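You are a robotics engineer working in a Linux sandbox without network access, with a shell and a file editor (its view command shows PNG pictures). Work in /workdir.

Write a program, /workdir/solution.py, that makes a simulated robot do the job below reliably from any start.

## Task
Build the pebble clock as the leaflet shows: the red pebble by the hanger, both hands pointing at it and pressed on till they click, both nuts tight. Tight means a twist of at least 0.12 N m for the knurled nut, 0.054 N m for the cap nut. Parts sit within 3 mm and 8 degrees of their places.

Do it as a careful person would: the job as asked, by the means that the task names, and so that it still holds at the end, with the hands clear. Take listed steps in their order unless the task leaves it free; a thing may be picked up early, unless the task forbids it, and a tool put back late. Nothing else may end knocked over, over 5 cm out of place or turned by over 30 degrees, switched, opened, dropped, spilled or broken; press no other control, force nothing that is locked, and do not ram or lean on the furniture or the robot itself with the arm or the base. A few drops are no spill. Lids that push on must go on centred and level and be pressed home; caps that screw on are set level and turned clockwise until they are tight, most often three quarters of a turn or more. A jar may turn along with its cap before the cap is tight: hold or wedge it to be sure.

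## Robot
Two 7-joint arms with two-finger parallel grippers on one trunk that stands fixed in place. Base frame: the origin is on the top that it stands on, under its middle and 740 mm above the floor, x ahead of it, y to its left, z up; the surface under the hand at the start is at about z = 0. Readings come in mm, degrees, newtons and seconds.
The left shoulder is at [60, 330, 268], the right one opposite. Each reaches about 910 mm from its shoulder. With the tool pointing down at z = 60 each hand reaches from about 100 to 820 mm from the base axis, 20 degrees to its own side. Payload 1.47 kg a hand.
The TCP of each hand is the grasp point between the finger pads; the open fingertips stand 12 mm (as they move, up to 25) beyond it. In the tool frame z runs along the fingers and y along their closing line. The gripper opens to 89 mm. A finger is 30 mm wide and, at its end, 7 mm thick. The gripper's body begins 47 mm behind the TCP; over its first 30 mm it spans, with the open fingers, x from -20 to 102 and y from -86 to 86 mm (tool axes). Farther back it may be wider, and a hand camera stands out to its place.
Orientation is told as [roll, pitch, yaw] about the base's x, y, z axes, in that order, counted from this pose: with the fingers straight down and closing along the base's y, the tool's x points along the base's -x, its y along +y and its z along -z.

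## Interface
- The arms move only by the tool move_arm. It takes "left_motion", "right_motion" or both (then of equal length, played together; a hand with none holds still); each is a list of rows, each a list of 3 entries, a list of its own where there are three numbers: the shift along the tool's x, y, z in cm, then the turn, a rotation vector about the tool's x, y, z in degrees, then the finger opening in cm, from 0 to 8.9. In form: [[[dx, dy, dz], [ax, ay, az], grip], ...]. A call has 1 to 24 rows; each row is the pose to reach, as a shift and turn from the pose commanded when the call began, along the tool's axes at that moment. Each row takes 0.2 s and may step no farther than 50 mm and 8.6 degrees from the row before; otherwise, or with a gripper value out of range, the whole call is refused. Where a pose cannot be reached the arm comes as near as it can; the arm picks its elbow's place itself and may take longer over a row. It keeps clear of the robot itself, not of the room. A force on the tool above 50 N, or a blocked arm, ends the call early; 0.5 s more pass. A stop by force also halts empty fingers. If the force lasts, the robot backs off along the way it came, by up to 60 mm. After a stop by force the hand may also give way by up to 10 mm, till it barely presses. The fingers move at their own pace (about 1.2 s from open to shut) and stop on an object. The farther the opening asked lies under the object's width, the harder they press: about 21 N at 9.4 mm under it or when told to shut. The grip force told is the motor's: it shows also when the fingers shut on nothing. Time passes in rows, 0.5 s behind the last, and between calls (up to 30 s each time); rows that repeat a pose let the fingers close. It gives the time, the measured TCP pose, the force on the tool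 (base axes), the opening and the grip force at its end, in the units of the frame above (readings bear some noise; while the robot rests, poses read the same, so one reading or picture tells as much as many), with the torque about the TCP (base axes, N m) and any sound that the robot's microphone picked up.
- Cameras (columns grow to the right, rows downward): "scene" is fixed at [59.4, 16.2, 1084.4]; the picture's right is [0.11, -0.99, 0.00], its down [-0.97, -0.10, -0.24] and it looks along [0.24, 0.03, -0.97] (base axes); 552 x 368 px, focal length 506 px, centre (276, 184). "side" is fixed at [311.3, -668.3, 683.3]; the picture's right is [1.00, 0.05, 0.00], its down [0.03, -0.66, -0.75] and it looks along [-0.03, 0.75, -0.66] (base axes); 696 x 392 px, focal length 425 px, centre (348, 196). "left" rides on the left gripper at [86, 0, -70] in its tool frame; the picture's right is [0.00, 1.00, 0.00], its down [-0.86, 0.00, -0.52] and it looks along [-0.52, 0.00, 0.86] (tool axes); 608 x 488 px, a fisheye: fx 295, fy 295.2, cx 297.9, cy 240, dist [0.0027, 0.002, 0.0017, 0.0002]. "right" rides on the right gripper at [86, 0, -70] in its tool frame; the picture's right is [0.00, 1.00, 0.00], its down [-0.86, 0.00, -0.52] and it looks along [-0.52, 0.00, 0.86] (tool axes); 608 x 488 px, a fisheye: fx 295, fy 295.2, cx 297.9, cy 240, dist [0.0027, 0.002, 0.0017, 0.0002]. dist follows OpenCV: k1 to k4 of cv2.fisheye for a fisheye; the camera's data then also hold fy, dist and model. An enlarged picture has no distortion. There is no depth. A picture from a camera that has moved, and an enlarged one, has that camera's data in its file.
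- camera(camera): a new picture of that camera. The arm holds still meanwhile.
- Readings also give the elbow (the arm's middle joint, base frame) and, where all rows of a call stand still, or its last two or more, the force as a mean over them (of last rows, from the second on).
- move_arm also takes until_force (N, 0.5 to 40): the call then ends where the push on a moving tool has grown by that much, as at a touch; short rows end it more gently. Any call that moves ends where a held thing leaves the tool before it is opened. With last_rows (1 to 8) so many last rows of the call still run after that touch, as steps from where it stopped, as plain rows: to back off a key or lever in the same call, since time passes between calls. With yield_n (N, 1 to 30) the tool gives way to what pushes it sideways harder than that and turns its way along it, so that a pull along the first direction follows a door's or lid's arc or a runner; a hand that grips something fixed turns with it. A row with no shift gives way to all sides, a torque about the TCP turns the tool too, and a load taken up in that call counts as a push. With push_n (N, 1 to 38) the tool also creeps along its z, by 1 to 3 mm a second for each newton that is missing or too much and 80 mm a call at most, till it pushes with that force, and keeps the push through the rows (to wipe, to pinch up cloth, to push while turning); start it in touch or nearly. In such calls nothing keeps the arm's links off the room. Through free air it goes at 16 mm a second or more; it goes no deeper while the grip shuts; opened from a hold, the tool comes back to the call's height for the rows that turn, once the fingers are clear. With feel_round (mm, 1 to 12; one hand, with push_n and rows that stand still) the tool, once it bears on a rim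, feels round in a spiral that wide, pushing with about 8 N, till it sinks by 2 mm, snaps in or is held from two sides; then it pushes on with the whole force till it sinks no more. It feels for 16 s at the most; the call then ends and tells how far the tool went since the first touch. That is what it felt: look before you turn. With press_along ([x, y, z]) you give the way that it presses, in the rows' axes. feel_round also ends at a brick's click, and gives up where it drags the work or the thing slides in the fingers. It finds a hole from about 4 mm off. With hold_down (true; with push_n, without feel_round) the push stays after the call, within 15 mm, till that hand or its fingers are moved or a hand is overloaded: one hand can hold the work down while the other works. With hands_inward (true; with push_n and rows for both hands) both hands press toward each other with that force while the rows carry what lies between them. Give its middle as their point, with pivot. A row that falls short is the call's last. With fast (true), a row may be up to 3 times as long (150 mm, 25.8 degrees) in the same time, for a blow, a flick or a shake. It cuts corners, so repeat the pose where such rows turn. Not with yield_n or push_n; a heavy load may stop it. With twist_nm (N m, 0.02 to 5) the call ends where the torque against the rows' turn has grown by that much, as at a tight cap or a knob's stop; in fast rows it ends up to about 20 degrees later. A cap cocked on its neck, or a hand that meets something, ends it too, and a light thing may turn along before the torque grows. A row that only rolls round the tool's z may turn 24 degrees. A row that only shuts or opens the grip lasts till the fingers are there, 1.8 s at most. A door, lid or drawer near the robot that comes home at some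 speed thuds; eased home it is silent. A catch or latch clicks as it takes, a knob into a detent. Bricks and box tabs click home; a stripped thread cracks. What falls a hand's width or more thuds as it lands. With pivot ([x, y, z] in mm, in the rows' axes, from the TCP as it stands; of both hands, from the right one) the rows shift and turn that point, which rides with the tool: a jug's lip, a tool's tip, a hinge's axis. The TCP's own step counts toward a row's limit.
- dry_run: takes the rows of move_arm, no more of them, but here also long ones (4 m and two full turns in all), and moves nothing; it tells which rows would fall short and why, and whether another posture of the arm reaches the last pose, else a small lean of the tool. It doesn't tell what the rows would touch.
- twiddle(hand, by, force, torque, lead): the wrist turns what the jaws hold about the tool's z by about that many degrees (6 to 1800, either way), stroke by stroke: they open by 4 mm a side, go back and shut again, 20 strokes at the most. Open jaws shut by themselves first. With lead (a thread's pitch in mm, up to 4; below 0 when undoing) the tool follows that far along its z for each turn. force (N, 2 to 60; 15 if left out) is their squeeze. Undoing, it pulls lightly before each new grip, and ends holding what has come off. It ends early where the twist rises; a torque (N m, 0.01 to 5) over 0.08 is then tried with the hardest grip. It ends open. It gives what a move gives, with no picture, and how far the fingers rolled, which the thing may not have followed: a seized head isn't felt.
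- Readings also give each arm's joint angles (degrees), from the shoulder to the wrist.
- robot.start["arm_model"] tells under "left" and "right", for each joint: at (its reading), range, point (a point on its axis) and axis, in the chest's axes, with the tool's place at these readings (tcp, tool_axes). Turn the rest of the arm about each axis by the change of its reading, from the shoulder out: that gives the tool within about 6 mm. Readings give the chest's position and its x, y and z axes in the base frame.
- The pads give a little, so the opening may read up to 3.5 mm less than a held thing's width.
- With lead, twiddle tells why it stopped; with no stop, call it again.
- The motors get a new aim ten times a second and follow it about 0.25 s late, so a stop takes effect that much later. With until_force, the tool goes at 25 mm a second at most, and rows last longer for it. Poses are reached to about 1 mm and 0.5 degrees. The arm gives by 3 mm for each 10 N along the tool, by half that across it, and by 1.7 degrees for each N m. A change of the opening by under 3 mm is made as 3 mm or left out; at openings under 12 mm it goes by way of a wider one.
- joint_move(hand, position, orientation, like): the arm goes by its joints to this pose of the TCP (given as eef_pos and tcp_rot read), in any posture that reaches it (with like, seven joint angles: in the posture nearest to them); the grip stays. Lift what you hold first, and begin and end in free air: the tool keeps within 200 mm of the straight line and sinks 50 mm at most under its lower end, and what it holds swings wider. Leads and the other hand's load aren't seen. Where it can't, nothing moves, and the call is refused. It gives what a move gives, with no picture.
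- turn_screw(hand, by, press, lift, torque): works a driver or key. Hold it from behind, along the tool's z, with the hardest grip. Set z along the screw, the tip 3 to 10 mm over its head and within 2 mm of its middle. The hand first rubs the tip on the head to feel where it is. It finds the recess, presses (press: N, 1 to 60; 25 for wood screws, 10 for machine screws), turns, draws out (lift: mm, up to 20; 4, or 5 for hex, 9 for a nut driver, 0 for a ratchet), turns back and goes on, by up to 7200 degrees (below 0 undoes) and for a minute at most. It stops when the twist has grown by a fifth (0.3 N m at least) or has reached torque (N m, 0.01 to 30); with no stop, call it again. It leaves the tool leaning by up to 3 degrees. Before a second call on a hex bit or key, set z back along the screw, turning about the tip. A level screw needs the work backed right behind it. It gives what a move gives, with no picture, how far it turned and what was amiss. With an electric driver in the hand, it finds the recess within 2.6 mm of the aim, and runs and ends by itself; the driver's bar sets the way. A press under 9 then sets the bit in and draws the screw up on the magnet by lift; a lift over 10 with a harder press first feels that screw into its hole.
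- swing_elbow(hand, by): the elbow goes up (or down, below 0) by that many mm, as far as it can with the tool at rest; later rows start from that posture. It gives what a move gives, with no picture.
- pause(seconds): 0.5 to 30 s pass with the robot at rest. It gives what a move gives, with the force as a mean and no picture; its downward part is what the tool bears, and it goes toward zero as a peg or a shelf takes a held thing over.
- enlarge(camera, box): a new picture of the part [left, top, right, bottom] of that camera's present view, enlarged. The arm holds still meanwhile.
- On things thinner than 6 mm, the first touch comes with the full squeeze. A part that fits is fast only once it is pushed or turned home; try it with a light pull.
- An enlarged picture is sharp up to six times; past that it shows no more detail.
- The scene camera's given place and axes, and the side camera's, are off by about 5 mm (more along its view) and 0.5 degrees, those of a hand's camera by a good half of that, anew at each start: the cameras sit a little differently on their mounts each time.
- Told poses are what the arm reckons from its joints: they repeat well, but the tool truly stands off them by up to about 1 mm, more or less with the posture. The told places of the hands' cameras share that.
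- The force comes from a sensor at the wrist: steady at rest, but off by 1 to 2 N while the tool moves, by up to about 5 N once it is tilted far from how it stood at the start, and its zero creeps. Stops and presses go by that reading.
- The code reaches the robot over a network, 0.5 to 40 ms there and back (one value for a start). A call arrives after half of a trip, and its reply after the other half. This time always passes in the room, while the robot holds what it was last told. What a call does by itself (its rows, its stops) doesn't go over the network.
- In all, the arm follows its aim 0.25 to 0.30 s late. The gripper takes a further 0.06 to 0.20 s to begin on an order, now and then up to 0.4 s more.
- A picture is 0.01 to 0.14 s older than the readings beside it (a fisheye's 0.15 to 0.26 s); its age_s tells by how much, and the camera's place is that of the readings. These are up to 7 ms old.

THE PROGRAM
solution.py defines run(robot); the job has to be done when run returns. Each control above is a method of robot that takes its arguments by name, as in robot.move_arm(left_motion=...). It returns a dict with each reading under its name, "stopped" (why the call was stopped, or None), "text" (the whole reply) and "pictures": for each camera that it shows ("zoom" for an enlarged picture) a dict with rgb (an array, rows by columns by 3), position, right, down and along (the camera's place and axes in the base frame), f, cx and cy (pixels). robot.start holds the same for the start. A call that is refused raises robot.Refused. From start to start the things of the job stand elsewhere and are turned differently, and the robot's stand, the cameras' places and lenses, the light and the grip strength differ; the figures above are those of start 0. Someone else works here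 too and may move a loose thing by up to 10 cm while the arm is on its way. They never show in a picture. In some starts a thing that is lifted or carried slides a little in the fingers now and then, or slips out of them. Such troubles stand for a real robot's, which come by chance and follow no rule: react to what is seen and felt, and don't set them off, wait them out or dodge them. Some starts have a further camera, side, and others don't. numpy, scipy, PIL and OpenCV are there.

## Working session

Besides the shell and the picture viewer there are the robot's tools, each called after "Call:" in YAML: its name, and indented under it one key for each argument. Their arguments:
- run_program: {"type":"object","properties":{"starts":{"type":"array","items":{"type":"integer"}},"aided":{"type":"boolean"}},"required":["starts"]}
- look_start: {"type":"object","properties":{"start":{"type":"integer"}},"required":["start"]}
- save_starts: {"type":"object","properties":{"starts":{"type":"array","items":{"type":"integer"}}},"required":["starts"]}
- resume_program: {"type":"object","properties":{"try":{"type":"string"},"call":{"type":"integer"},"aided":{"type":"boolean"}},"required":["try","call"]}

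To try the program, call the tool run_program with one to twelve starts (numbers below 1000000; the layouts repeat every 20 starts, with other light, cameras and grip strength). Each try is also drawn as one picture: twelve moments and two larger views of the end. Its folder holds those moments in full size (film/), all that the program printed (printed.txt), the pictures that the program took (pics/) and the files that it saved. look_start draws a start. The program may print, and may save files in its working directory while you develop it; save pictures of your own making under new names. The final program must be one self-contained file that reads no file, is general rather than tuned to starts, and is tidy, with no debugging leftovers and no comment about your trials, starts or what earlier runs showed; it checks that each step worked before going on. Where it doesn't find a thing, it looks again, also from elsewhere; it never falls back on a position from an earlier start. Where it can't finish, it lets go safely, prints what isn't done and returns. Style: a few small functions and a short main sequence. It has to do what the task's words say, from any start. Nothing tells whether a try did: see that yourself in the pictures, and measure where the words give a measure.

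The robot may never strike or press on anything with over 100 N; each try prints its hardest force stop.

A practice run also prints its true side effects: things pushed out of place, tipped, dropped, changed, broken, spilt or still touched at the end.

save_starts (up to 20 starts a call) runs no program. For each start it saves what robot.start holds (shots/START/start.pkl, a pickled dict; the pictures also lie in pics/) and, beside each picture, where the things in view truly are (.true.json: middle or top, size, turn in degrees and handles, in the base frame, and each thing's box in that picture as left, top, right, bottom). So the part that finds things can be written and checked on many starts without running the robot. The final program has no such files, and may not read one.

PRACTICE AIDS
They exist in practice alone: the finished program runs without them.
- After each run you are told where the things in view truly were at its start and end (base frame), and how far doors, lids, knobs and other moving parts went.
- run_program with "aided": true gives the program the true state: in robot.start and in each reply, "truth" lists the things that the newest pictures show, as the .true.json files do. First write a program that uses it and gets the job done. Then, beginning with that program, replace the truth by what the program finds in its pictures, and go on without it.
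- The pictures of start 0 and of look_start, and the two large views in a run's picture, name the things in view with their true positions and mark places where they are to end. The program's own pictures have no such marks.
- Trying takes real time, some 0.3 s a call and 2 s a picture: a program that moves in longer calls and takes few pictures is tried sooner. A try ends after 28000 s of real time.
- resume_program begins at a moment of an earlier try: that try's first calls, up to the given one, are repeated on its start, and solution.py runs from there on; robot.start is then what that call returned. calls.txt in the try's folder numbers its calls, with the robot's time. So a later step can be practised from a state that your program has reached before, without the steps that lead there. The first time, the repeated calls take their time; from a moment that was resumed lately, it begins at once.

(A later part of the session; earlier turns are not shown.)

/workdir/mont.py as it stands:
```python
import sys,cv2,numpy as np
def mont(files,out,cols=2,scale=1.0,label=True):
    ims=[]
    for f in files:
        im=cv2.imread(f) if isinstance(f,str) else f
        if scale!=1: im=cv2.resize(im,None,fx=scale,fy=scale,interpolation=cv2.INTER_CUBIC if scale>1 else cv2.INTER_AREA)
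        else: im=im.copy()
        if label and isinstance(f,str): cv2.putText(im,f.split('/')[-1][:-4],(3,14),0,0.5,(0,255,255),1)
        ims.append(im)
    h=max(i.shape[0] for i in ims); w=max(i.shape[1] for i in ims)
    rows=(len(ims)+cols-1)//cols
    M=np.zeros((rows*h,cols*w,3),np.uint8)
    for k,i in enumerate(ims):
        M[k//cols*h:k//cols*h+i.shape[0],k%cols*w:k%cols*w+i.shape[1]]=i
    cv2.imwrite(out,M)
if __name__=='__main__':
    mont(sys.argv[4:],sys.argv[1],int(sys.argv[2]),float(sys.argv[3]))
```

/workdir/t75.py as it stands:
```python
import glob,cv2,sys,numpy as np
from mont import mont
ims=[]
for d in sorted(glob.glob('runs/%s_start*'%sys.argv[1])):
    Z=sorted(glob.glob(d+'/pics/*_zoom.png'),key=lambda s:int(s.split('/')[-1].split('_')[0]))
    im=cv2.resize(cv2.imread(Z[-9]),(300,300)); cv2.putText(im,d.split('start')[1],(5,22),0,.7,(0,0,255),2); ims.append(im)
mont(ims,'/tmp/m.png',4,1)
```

View /tmp/m.png

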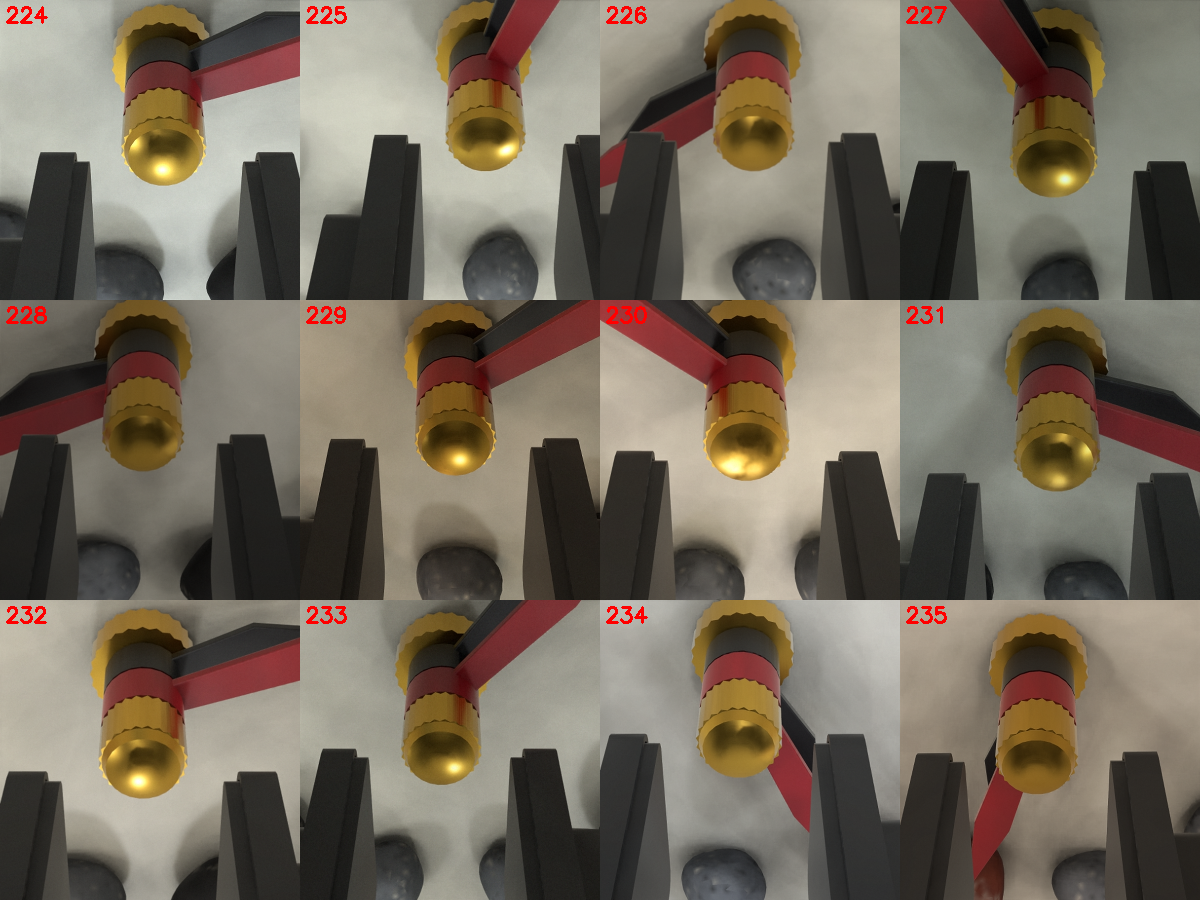

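View /workdir/runs/063_start231/film.png

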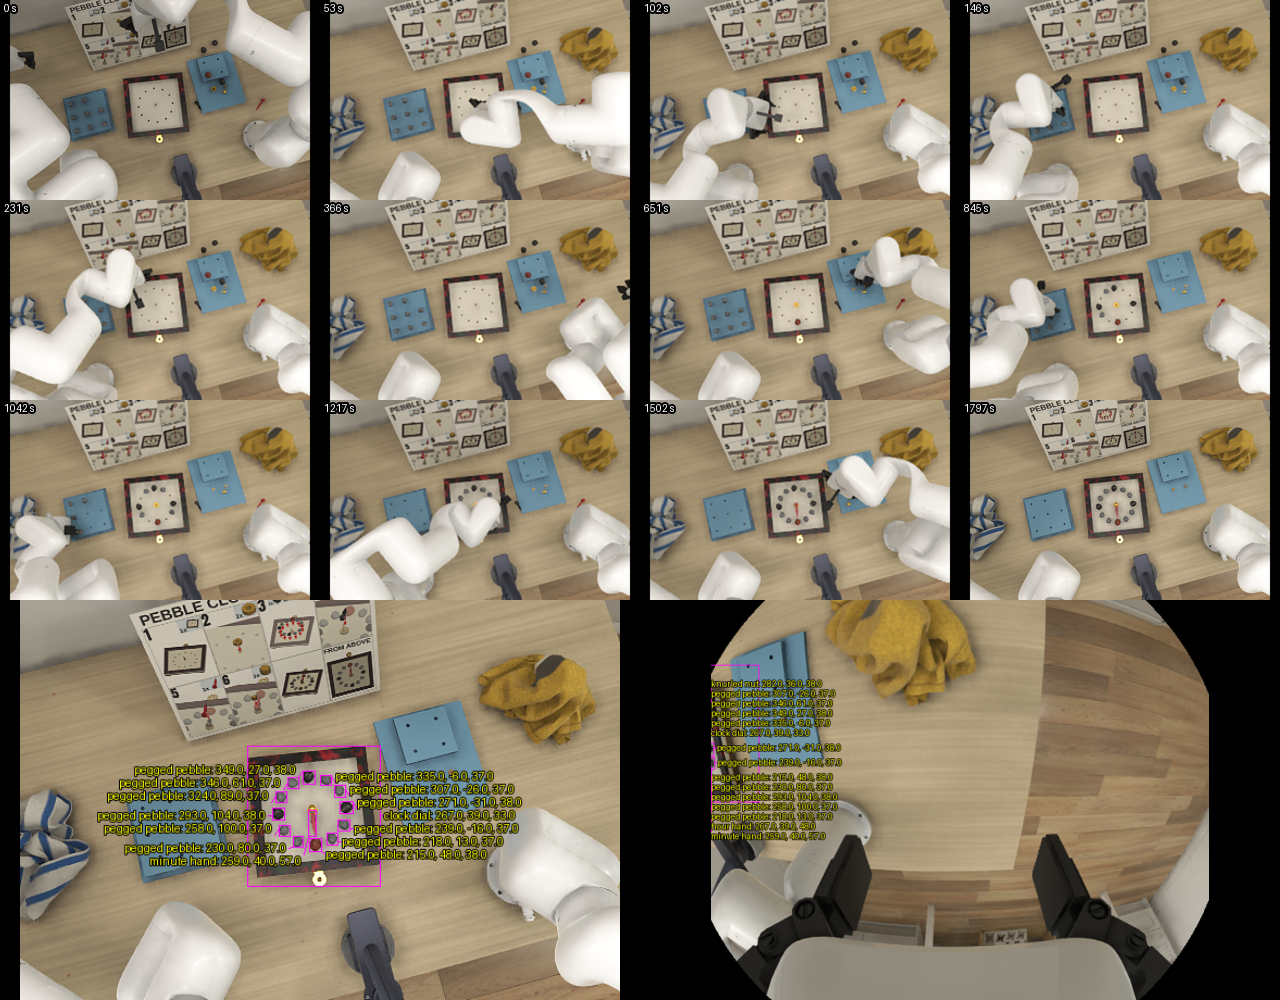

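Call:
run_program:
  starts: [236,237,238,239,240,241,242,243]

```text
start 236: the program ran to its end; ended at 1480 s after 798 calls; force stops 0; side effects: none; picture: runs/064_start236/film.png
truly, at the start (base frame, mm): clock dial middle [333.0, 68.0, 33.0], turned -88.0 degrees; pegged pebble middle [351.0, -215.0, 24.0], turned -149.0 degrees; pegged pebble middle [264.0, 366.0, 23.0], turned 85.0 degrees; pegged pebble middle [264.0, 310.0, 23.0], turned -155.0 degrees; pegged pebble middle [354.0, -275.0, 24.0], turned 17.0 degrees; pegged pebble middle [264.0, 254.0, 23.0], turned 43.0 degrees; pegged pebble middle [320.0, 366.0, 23.0], turned -129.0 degrees; pegged pebble middle [467.0, -73.0, 10.0], turned -81.0 degrees; pegged pebble middle [320.0, 310.0, 23.0], turned -136.0 degrees; pegged pebble middle [320.0, 254.0, 23.0], turned 129.0 degrees; pegged pebble middle [458.0, -253.0, 14.0], turned 51.0 degrees; pegged pebble middle [376.0, 366.0, 23.0], turned 177.0 degrees; pegged pebble middle [376.0, 310.0, 23.0], turned -177.0 degrees; knurled nut middle [292.0, -226.0, 18.0], turned 93.0 degrees; hour hand middle [154.0, -77.0, 5.0], turned -66.0 degrees; minute hand middle [254.0, -357.0, 10.0], turned 12.0 degrees
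truly, at the end (base frame, mm): clock dial middle [332.0, 68.0, 33.0], turned -88.0 degrees; pegged pebble middle [386.0, 71.0, 38.0], turned -177.0 degrees; pegged pebble middle [287.0, 8.0, 37.0], turned 24.0 degrees; pegged pebble middle [355.0, 11.0, 37.0], turned 116.0 degrees; pegged pebble middle [316.0, 136.0, 38.0], turned -43.0 degrees; pegged pebble middle [260.0, 31.0, 37.0], turned 45.0 degrees; pegged pebble middle [281.0, 125.0, 37.0], turned -130.0 degrees; pegged pebble middle [320.0, 1.0, 38.0], turned -15.0 degrees; pegged pebble middle [378.0, 36.0, 37.0], turned -127.0 degrees; pegged pebble middle [351.0, 128.0, 37.0], turned 132.0 degrees; pegged pebble middle [249.0, 65.0, 38.0], turned 50.0 degrees; pegged pebble middle [376.0, 103.0, 37.0], turned -136.0 degrees; pegged pebble middle [258.0, 100.0, 37.0], turned -160.0 degrees; knurled nut middle [318.0, 68.0, 38.0], turned 90.0 degrees; hour hand middle [333.0, 68.0, 48.0], turned -90.0 degrees; minute hand middle [341.0, 66.0, 57.0], turned -93.0 degrees
The clock is built.

start 237: the program ran to its end; ended at 1405 s after 750 calls; force stops 0; side effects: none; picture: runs/064_start237/film.png
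truly, at the start (base frame, mm): clock dial middle [298.0, 44.0, 33.0], turned -94.0 degrees; pegged pebble middle [349.0, -200.0, 24.0], turned -152.0 degrees; pegged pebble middle [264.0, 366.0, 23.0], turned 85.0 degrees; pegged pebble middle [264.0, 310.0, 23.0], turned -155.0 degrees; pegged pebble middle [349.0, -260.0, 24.0], turned 14.0 degrees; pegged pebble middle [264.0, 254.0, 23.0], turned 43.0 degrees; pegged pebble middle [320.0, 366.0, 23.0], turned -129.0 degrees; pegged pebble middle [470.0, -119.0, 14.0], turned -160.0 degrees; pegged pebble middle [320.0, 310.0, 23.0], turned -136.0 degrees; pegged pebble middle [320.0, 254.0, 23.0], turned 129.0 degrees; pegged pebble middle [463.0, -294.0, 9.0], turned 124.0 degrees; pegged pebble middle [376.0, 366.0, 23.0], turned 177.0 degrees; pegged pebble middle [376.0, 310.0, 23.0], turned -177.0 degrees; knurled nut middle [290.0, -208.0, 18.0], turned 90.0 degrees; hour hand middle [130.0, -171.0, 5.0], turned 141.0 degrees; minute hand middle [255.0, -302.0, 13.0], turned -90.0 degrees
truly, at the end (base frame, mm): clock dial middle [296.0, 41.0, 33.0], turned -94.0 degrees; pegged pebble middle [349.0, 37.0, 38.0], turned -153.0 degrees; pegged pebble middle [338.0, 5.0, 37.0], turned 99.0 degrees; pegged pebble middle [252.0, 104.0, 37.0], turned -140.0 degrees; pegged pebble middle [213.0, 46.0, 38.0], turned 13.0 degrees; pegged pebble middle [243.0, -14.0, 37.0], turned 59.0 degrees; pegged pebble middle [220.0, 12.0, 37.0], turned -98.0 degrees; pegged pebble middle [286.0, 110.0, 38.0], turned -144.0 degrees; pegged pebble middle [342.0, 73.0, 37.0], turned -132.0 degrees; pegged pebble middle [312.0, -18.0, 37.0], turned 151.0 degrees; pegged pebble middle [278.0, -25.0, 38.0], turned -134.0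 degrees; pegged pebble middle [320.0, 99.0, 37.0], turned -138.0 degrees; pegged pebble middle [225.0, 81.0, 37.0], turned -157.0 degrees; knurled nut middle [281.0, 42.0, 38.0], turned 94.0 degrees; hour hand middle [297.0, 41.0, 48.0], turned -93.0 degrees; minute hand middle [305.0, 41.0, 57.0], turned -94.0 degrees
The clock is built.

start 238: the program ran to its end; ended at 1493 s after 791 calls; force stops 0; side effects: none; picture: runs/064_start238/film.png
truly, at the start (base frame, mm): clock dial middle [318.0, 14.0, 33.0], turned -90.0 degrees; pegged pebble middle [349.0, -250.0, 24.0], turned -152.0 degrees; pegged pebble middle [264.0, 316.0, 23.0], turned 85.0 degrees; pegged pebble middle [264.0, 260.0, 23.0], turned -155.0 degrees; pegged pebble middle [349.0, -310.0, 24.0], turned 14.0 degrees; pegged pebble middle [264.0, 204.0, 23.0], turned 43.0 degrees; pegged pebble middle [320.0, 316.0, 23.0], turned -129.0 degrees; pegged pebble middle [441.0, -190.0, 14.0], turned 98.0 degrees; pegged pebble middle [320.0, 260.0, 23.0], turned -136.0 degrees; pegged pebble middle [320.0, 204.0, 23.0], turned 129.0 degrees; pegged pebble middle [463.0, -299.0, 14.0], turned -172.0 degrees; pegged pebble middle [376.0, 316.0, 23.0], turned 177.0 degrees; pegged pebble middle [376.0, 260.0, 23.0], turned -177.0 degrees; knurled nut middle [290.0, -258.0, 18.0], turned 90.0 degrees; hour hand middle [161.0, -167.0, 5.0], turned -52.0 degrees; minute hand middle [252.0, -436.0, 5.0], turned 80.0 degrees
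truly, at the end (base frame, mm): clock dial middle [316.0, 13.0, 33.0], turned -90.0 degrees; pegged pebble middle [369.0, 14.0, 38.0], turned 179.0 degrees; pegged pebble middle [361.0, 47.0, 37.0], turned 86.0 degrees; pegged pebble middle [243.0, -23.0, 37.0], turned -108.0 degrees; pegged pebble middle [302.0, -56.0, 38.0], turned 13.0 degrees; pegged pebble middle [361.0, -22.0, 37.0], turned 46.0 degrees; pegged pebble middle [268.0, -46.0, 37.0], turned -129.0 degrees; pegged pebble middle [302.0, 79.0, 38.0], turned 98.0 degrees; pegged pebble middle [243.0, 46.0, 37.0], turned -130.0 degrees; pegged pebble middle [335.0, 71.0, 37.0], turned 130.0 degrees; pegged pebble middle [234.0, 12.0, 38.0], turned -172.0 degrees; pegged pebble middle [268.0, 71.0, 37.0], turned 166.0 degrees; pegged pebble middle [337.0, -46.0, 37.0], turned 168.0 degrees; knurled nut middle [302.0, 12.0, 38.0], turned 90.0 degrees; hour hand middle [317.0, 13.0, 48.0], turned -89.0 degrees; minute hand middle [325.0, 12.0, 57.0], turned -90.0 degrees
The clock is built.

start 239: the program ran to its end; ended at 1609 s after 860 calls; force stops 0; side effects: none; picture: runs/064_start239/film.png
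truly, at the start (base frame, mm): clock dial middle [317.0, 106.0, 33.0], turned 173.0 degrees; pegged pebble middle [298.0, -156.0, 17.0], turned 62.0 degrees; pegged pebble middle [264.0, 416.0, 23.0], turned 85.0 degrees; pegged pebble middle [264.0, 360.0, 23.0], turned -155.0 degrees; pegged pebble middle [330.0, -205.0, 24.0], turned 12.0 degrees; pegged pebble middle [264.0, 304.0, 23.0], turned 43.0 degrees; pegged pebble middle [320.0, 416.0, 23.0], turned -129.0 degrees; pegged pebble middle [464.0, -126.0, 14.0], turned -74.0 degrees; pegged pebble middle [320.0, 360.0, 23.0], turned -136.0 degrees; pegged pebble middle [320.0, 304.0, 23.0], turned 129.0 degrees; pegged pebble middle [387.0, -207.0, 24.0], turned -99.0 degrees; pegged pebble middle [376.0, 416.0, 23.0], turned 177.0 degrees; pegged pebble middle [376.0, 360.0, 23.0], turned -177.0 degrees; knurled nut middle [271.0, -151.0, 18.0], turned 93.0 degrees; hour hand middle [189.0, -101.0, 13.0], turned -114.0 degrees; minute hand middle [278.0, -337.0, 5.0], turned 93.0 degrees
truly, at the end (base frame, mm): clock dial middle [317.0, 106.0, 33.0], turned 173.0 degrees; pegged pebble middle [311.0, 53.0, 38.0], turned 37.0 degrees; pegged pebble middle [278.0, 66.0, 37.0], turned 90.0 degrees; pegged pebble middle [291.0, 183.0, 37.0], turned -158.0 degrees; pegged pebble middle [326.0, 188.0, 38.0], turned 11.0 degrees; pegged pebble middle [256.0, 93.0, 37.0], turned 49.0 degrees; pegged pebble middle [359.0, 174.0, 37.0], turned -159.0 degrees; pegged pebble middle [250.0, 128.0, 38.0], turned -44.0 degrees; pegged pebble middle [380.0, 147.0, 37.0], turned -115.0 degrees; pegged pebble middle [373.0, 80.0, 37.0], turned 129.0 degrees; pegged pebble middle [385.0, 112.0, 38.0], turned -85.0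 degrees; pegged pebble middle [345.0, 58.0, 37.0], turned 168.0 degrees; pegged pebble middle [263.0, 161.0, 37.0], turned -161.0 degrees; knurled nut middle [318.0, 120.0, 38.0], turned 107.0 degrees; hour hand middle [316.0, 105.0, 48.0], turned 172.0 degrees; minute hand middle [316.0, 97.0, 57.0], turned 174.0 degrees
Looking again: the hour hand is not in the fingers
The clock is built.

start 240: the program ran to its end; ended at 1546 s after 828 calls; force stops 0; side effects: none; picture: runs/064_start240/film.png
truly, at the start (base frame, mm): clock dial middle [315.0, 71.0, 33.0], turned -95.0 degrees; pegged pebble middle [360.0, -212.0, 24.0], turned -168.0 degrees; pegged pebble middle [264.0, 366.0, 23.0], turned 85.0 degrees; pegged pebble middle [264.0, 310.0, 23.0], turned -155.0 degrees; pegged pebble middle [300.0, -285.0, 17.0], turned 76.0 degrees; pegged pebble middle [264.0, 254.0, 23.0], turned 43.0 degrees; pegged pebble middle [320.0, 366.0, 23.0], turned -129.0 degrees; pegged pebble middle [402.0, -136.0, 14.0], turned -154.0 degrees; pegged pebble middle [320.0, 310.0, 23.0], turned -136.0 degrees; pegged pebble middle [320.0, 254.0, 23.0], turned 129.0 degrees; pegged pebble middle [399.0, -284.0, 24.0], turned -113.0 degrees; pegged pebble middle [376.0, 366.0, 23.0], turned 177.0 degrees; pegged pebble middle [376.0, 310.0, 23.0], turned -177.0 degrees; knurled nut middle [300.0, -203.0, 18.0], turned 74.0 degrees; hour hand middle [229.0, -96.0, 5.0], turned -125.0 degrees; minute hand middle [214.0, -297.0, 15.0], turned -55.0 degrees
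truly, at the end (base frame, mm): clock dial middle [315.0, 71.0, 33.0], turned -95.0 degrees; pegged pebble middle [367.0, 66.0, 38.0], turned -166.0 degrees; pegged pebble middle [273.0, 134.0, 37.0], turned 85.0 degrees; pegged pebble middle [362.0, 101.0, 37.0], turned -170.0 degrees; pegged pebble middle [295.0, 5.0, 38.0], turned 2.0 degrees; pegged pebble middle [240.0, 43.0, 37.0], turned 43.0 degrees; pegged pebble middle [262.0, 17.0, 37.0], turned -114.0 degrees; pegged pebble middle [307.0, 141.0, 38.0], turned -125.0 degrees; pegged pebble middle [340.0, 128.0, 37.0], turned -120.0 degrees; pegged pebble middle [330.0, 11.0, 37.0], turned 129.0 degrees; pegged pebble middle [234.0, 78.0, 38.0], turned -130.0 degrees; pegged pebble middle [246.0, 111.0, 37.0], turned 162.0 degrees; pegged pebble middle [357.0, 34.0, 37.0], turned -177.0 degrees; knurled nut middle [301.0, 72.0, 38.0], turned 76.0 degrees; hour hand middle [316.0, 71.0, 48.0], turned -95.0 degrees; minute hand middle [324.0, 70.0, 57.0], turned -95.0 degrees
The clock is built.

start 241: the program ran to its end; ended at 1753 s after 916 calls; force stops 0; side effects: none; picture: runs/064_start241/film.png
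truly, at the start (base frame, mm): clock dial middle [228.0, 94.0, 33.0], turned 70.0 degrees; pegged pebble middle [311.0, -72.0, 14.0], turned -39.0 degrees; pegged pebble middle [214.0, 416.0, 23.0], turned 85.0 degrees; pegged pebble middle [214.0, 360.0, 23.0], turned -155.0 degrees; pegged pebble middle [300.0, -210.0, 24.0], turned 14.0 degrees; pegged pebble middle [214.0, 304.0, 23.0], turned 43.0 degrees; pegged pebble middle [270.0, 416.0, 23.0], turned -129.0 degrees; pegged pebble middle [393.0, -159.0, 14.0], turned 136.0 degrees; pegged pebble middle [270.0, 360.0, 23.0], turned -136.0 degrees; pegged pebble middle [270.0, 304.0, 23.0], turned 129.0 degrees; pegged pebble middle [405.0, -235.0, 14.0], turned 7.0 degrees; pegged pebble middle [326.0, 416.0, 23.0], turned 177.0 degrees; pegged pebble middle [326.0, 360.0, 23.0], turned -177.0 degrees; knurled nut middle [240.0, -158.0, 18.0], turned 90.0 degrees; hour hand middle [228.0, -106.0, 13.0], turned -26.0 degrees; minute hand middle [228.0, -322.0, 5.0], turned 127.0 degrees
truly, at the end (base frame, mm): clock dial middle [227.0, 94.0, 33.0], turned 70.0 degrees; pegged pebble middle [178.0, 112.0, 38.0], turned 86.0 degrees; pegged pebble middle [253.0, 21.0, 37.0], turned -79.0 degrees; pegged pebble middle [293.0, 133.0, 37.0], turned -171.0 degrees; pegged pebble middle [265.0, 153.0, 38.0], turned 58.0 degrees; pegged pebble middle [229.0, 155.0, 37.0], turned 43.0 degrees; pegged pebble middle [285.0, 37.0, 37.0], turned -99.0 degrees; pegged pebble middle [219.0, 25.0, 38.0], turned 168.0 degrees; pegged pebble middle [308.0, 102.0, 37.0], turned 179.0 degrees; pegged pebble middle [190.0, 45.0, 37.0], turned 132.0 degrees; pegged pebble middle [304.0, 65.0, 38.0], turned 6.0 degrees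; pegged pebble middle [198.0, 141.0, 37.0], turned -180.0 degrees; pegged pebble middle [175.0, 78.0, 37.0], turned -177.0 degrees; knurled nut middle [241.0, 89.0, 38.0], turned 92.0 degrees; hour hand middle [227.0, 94.0, 48.0], turned 70.0 degrees; minute hand middle [219.0, 97.0, 57.0], turned 71.0 degrees
Looking again: the black pebble is no longer where it was
Looking again: the hour hand is no longer where it was
The clock is built.

start 242: the program ran to its end; ended at 1573 s after 838 calls; force stops 0; side effects: none; picture: runs/064_start242/film.png
truly, at the start (base frame, mm): clock dial middle [237.0, 38.0, 33.0], turned -82.0 degrees; pegged pebble middle [300.0, -200.0, 24.0], turned -152.0 degrees; pegged pebble middle [217.0, 367.0, 23.0], turned 85.0 degrees; pegged pebble middle [216.0, 311.0, 23.0], turned -156.0 degrees; pegged pebble middle [300.0, -260.0, 24.0], turned 14.0 degrees; pegged pebble middle [216.0, 255.0, 23.0], turned 42.0 degrees; pegged pebble middle [273.0, 366.0, 23.0], turned -130.0 degrees; pegged pebble middle [321.0, -154.0, 22.0], turned -167.0 degrees; pegged pebble middle [272.0, 310.0, 23.0], turned -137.0 degrees; pegged pebble middle [272.0, 254.0, 23.0], turned 128.0 degrees; pegged pebble middle [430.0, -248.0, 14.0], turned -26.0 degrees; pegged pebble middle [329.0, 366.0, 23.0], turned 176.0 degrees; pegged pebble middle [328.0, 310.0, 23.0], turned -178.0 degrees; knurled nut middle [240.0, -208.0, 18.0], turned 90.0 degrees; hour hand middle [185.0, -123.0, 6.0], turned -2.0 degrees; minute hand middle [184.0, -389.0, 5.0], turned 136.0 degrees
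truly, at the end (base frame, mm): clock dial middle [236.0, 38.0, 33.0], turned -82.0 degrees; pegged pebble middle [288.0, 45.0, 38.0], turned -167.0 degrees; pegged pebble middle [274.0, 78.0, 37.0], turned 7.0 degrees; pegged pebble middle [169.0, -6.0, 37.0], turned -172.0 degrees; pegged pebble middle [231.0, -31.0, 38.0], turned 28.0 degrees; pegged pebble middle [197.0, -27.0, 37.0], turned 42.0 degrees; pegged pebble middle [180.0, 89.0, 37.0], turned -130.0 degrees; pegged pebble middle [212.0, 103.0, 38.0], turned -151.0 degrees; pegged pebble middle [284.0, 10.0, 37.0], turned -134.0 degrees; pegged pebble middle [247.0, 99.0, 37.0], turned 129.0 degrees; pegged pebble middle [153.0, 27.0, 38.0], turned 3.0 degrees; pegged pebble middle [159.0, 62.0, 37.0], turned -150.0 degrees; pegged pebble middle [264.0, -17.0, 37.0], turned 152.0 degrees; knurled nut middle [222.0, 36.0, 38.0], turned 91.0 degrees; hour hand middle [237.0, 38.0, 48.0], turned -82.0 degrees; minute hand middle [244.0, 40.0, 57.0], turned -79.0 degrees
The clock is built.

start 243: the program ran to its end; ended at 1714 s after 935 calls; force stops 0; side effects: none; picture: runs/064_start243/film.png
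truly, at the start (base frame, mm): clock dial middle [341.0, 68.0, 33.0], turned -95.0 degrees; pegged pebble middle [341.0, -223.0, 24.0], turned -157.0 degrees; pegged pebble middle [264.0, 366.0, 23.0], turned 85.0 degrees; pegged pebble middle [264.0, 310.0, 23.0], turned -155.0 degrees; pegged pebble middle [336.0, -282.0, 24.0], turned 9.0 degrees; pegged pebble middle [264.0, 254.0, 23.0], turned 43.0 degrees; pegged pebble middle [320.0, 366.0, 23.0], turned -129.0 degrees; pegged pebble middle [417.0, -111.0, 14.0], turned 42.0 degrees; pegged pebble middle [320.0, 310.0, 23.0], turned -136.0 degrees; pegged pebble middle [320.0, 254.0, 23.0], turned 129.0 degrees; pegged pebble middle [480.0, -230.0, 14.0], turned 42.0 degrees; pegged pebble middle [376.0, 366.0, 23.0], turned 177.0 degrees; pegged pebble middle [376.0, 310.0, 23.0], turned -177.0 degrees; knurled nut middle [281.0, -226.0, 18.0], turned 86.0 degrees; hour hand middle [227.0, -155.0, 13.0], turned -60.0 degrees; minute hand middle [244.0, -332.0, 13.0], turned -96.0 degrees
truly, at the end (base frame, mm): clock dial middle [340.0, 69.0, 33.0], turned -95.0 degrees; pegged pebble middle [392.0, 65.0, 38.0], turned -148.0 degrees; pegged pebble middle [287.0, 14.0, 37.0], turned 85.0 degrees; pegged pebble middle [269.0, 108.0, 37.0], turned -155.0 degrees; pegged pebble middle [320.0, 3.0, 38.0], turned 9.0 degrees; pegged pebble middle [381.0, 31.0, 37.0], turned 52.0 degrees; pegged pebble middle [296.0, 131.0, 37.0], turned 143.0 degrees; pegged pebble middle [331.0, 138.0, 38.0], turned -100.0 degrees; pegged pebble middle [263.0, 41.0, 37.0], turned -150.0 degrees; pegged pebble middle [364.0, 126.0, 37.0], turned 137.0 degrees; pegged pebble middle [258.0, 75.0, 38.0], turned 43.0 degrees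; pegged pebble middle [386.0, 99.0, 37.0], turned -153.0 degrees; pegged pebble middle [355.0, 8.0, 37.0], turned 172.0 degrees; knurled nut middle [325.0, 70.0, 38.0], turned 86.0 degrees; hour hand middle [340.0, 69.0, 48.0], turned -94.0 degrees; minute hand middle [348.0, 68.0, 57.0], turned -95.0 degrees
Looking again: the part slipped out of the fingers
Looking again: the part slipped out of the fingers
The clock is built.
```

```bash
cd /workdir; cmp solution.py solution_063.py && echo same; wc -l solution.py; python3 t75.py 064; cat runs/063_start*/printed.txt runs/064_start*/printed.txt | sort | uniq -c; grep -l "Looking" runs/06[34]_start*/printed.txt
```

```text
same
1691 solution.py
      1 Looking again: the black pebble is no longer where it was
      1 Looking again: the cap nut is not in the fingers
      1 Looking again: the hour hand is no longer where it was
      1 Looking again: the hour hand is not in the fingers
      1 Looking again: the knurled nut is no longer where it was
      4 Looking again: the part slipped out of the fingers
      1 Looking again: the red pebble is no longer where it was
     20 The clock is built.
runs/063_start227/printed.txt
runs/063_start231/printed.txt
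runs/063_start234/printed.txt
runs/064_start239/printed.txt
runs/064_start241/printed.txt
runs/064_start243/printed.txt
```

View /tmp/m.png

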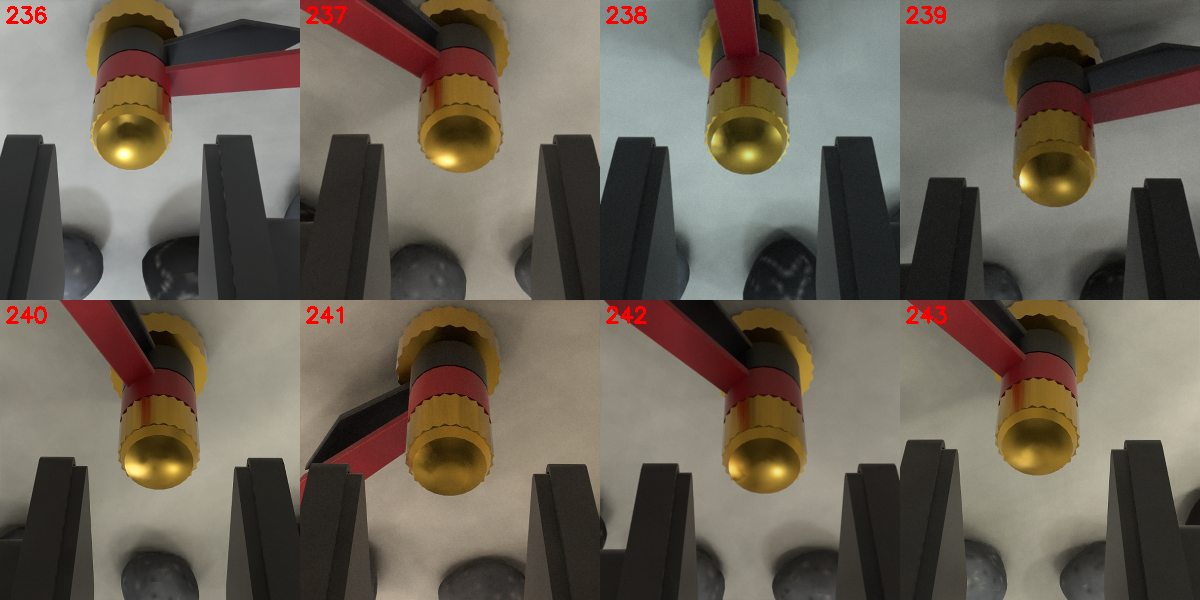

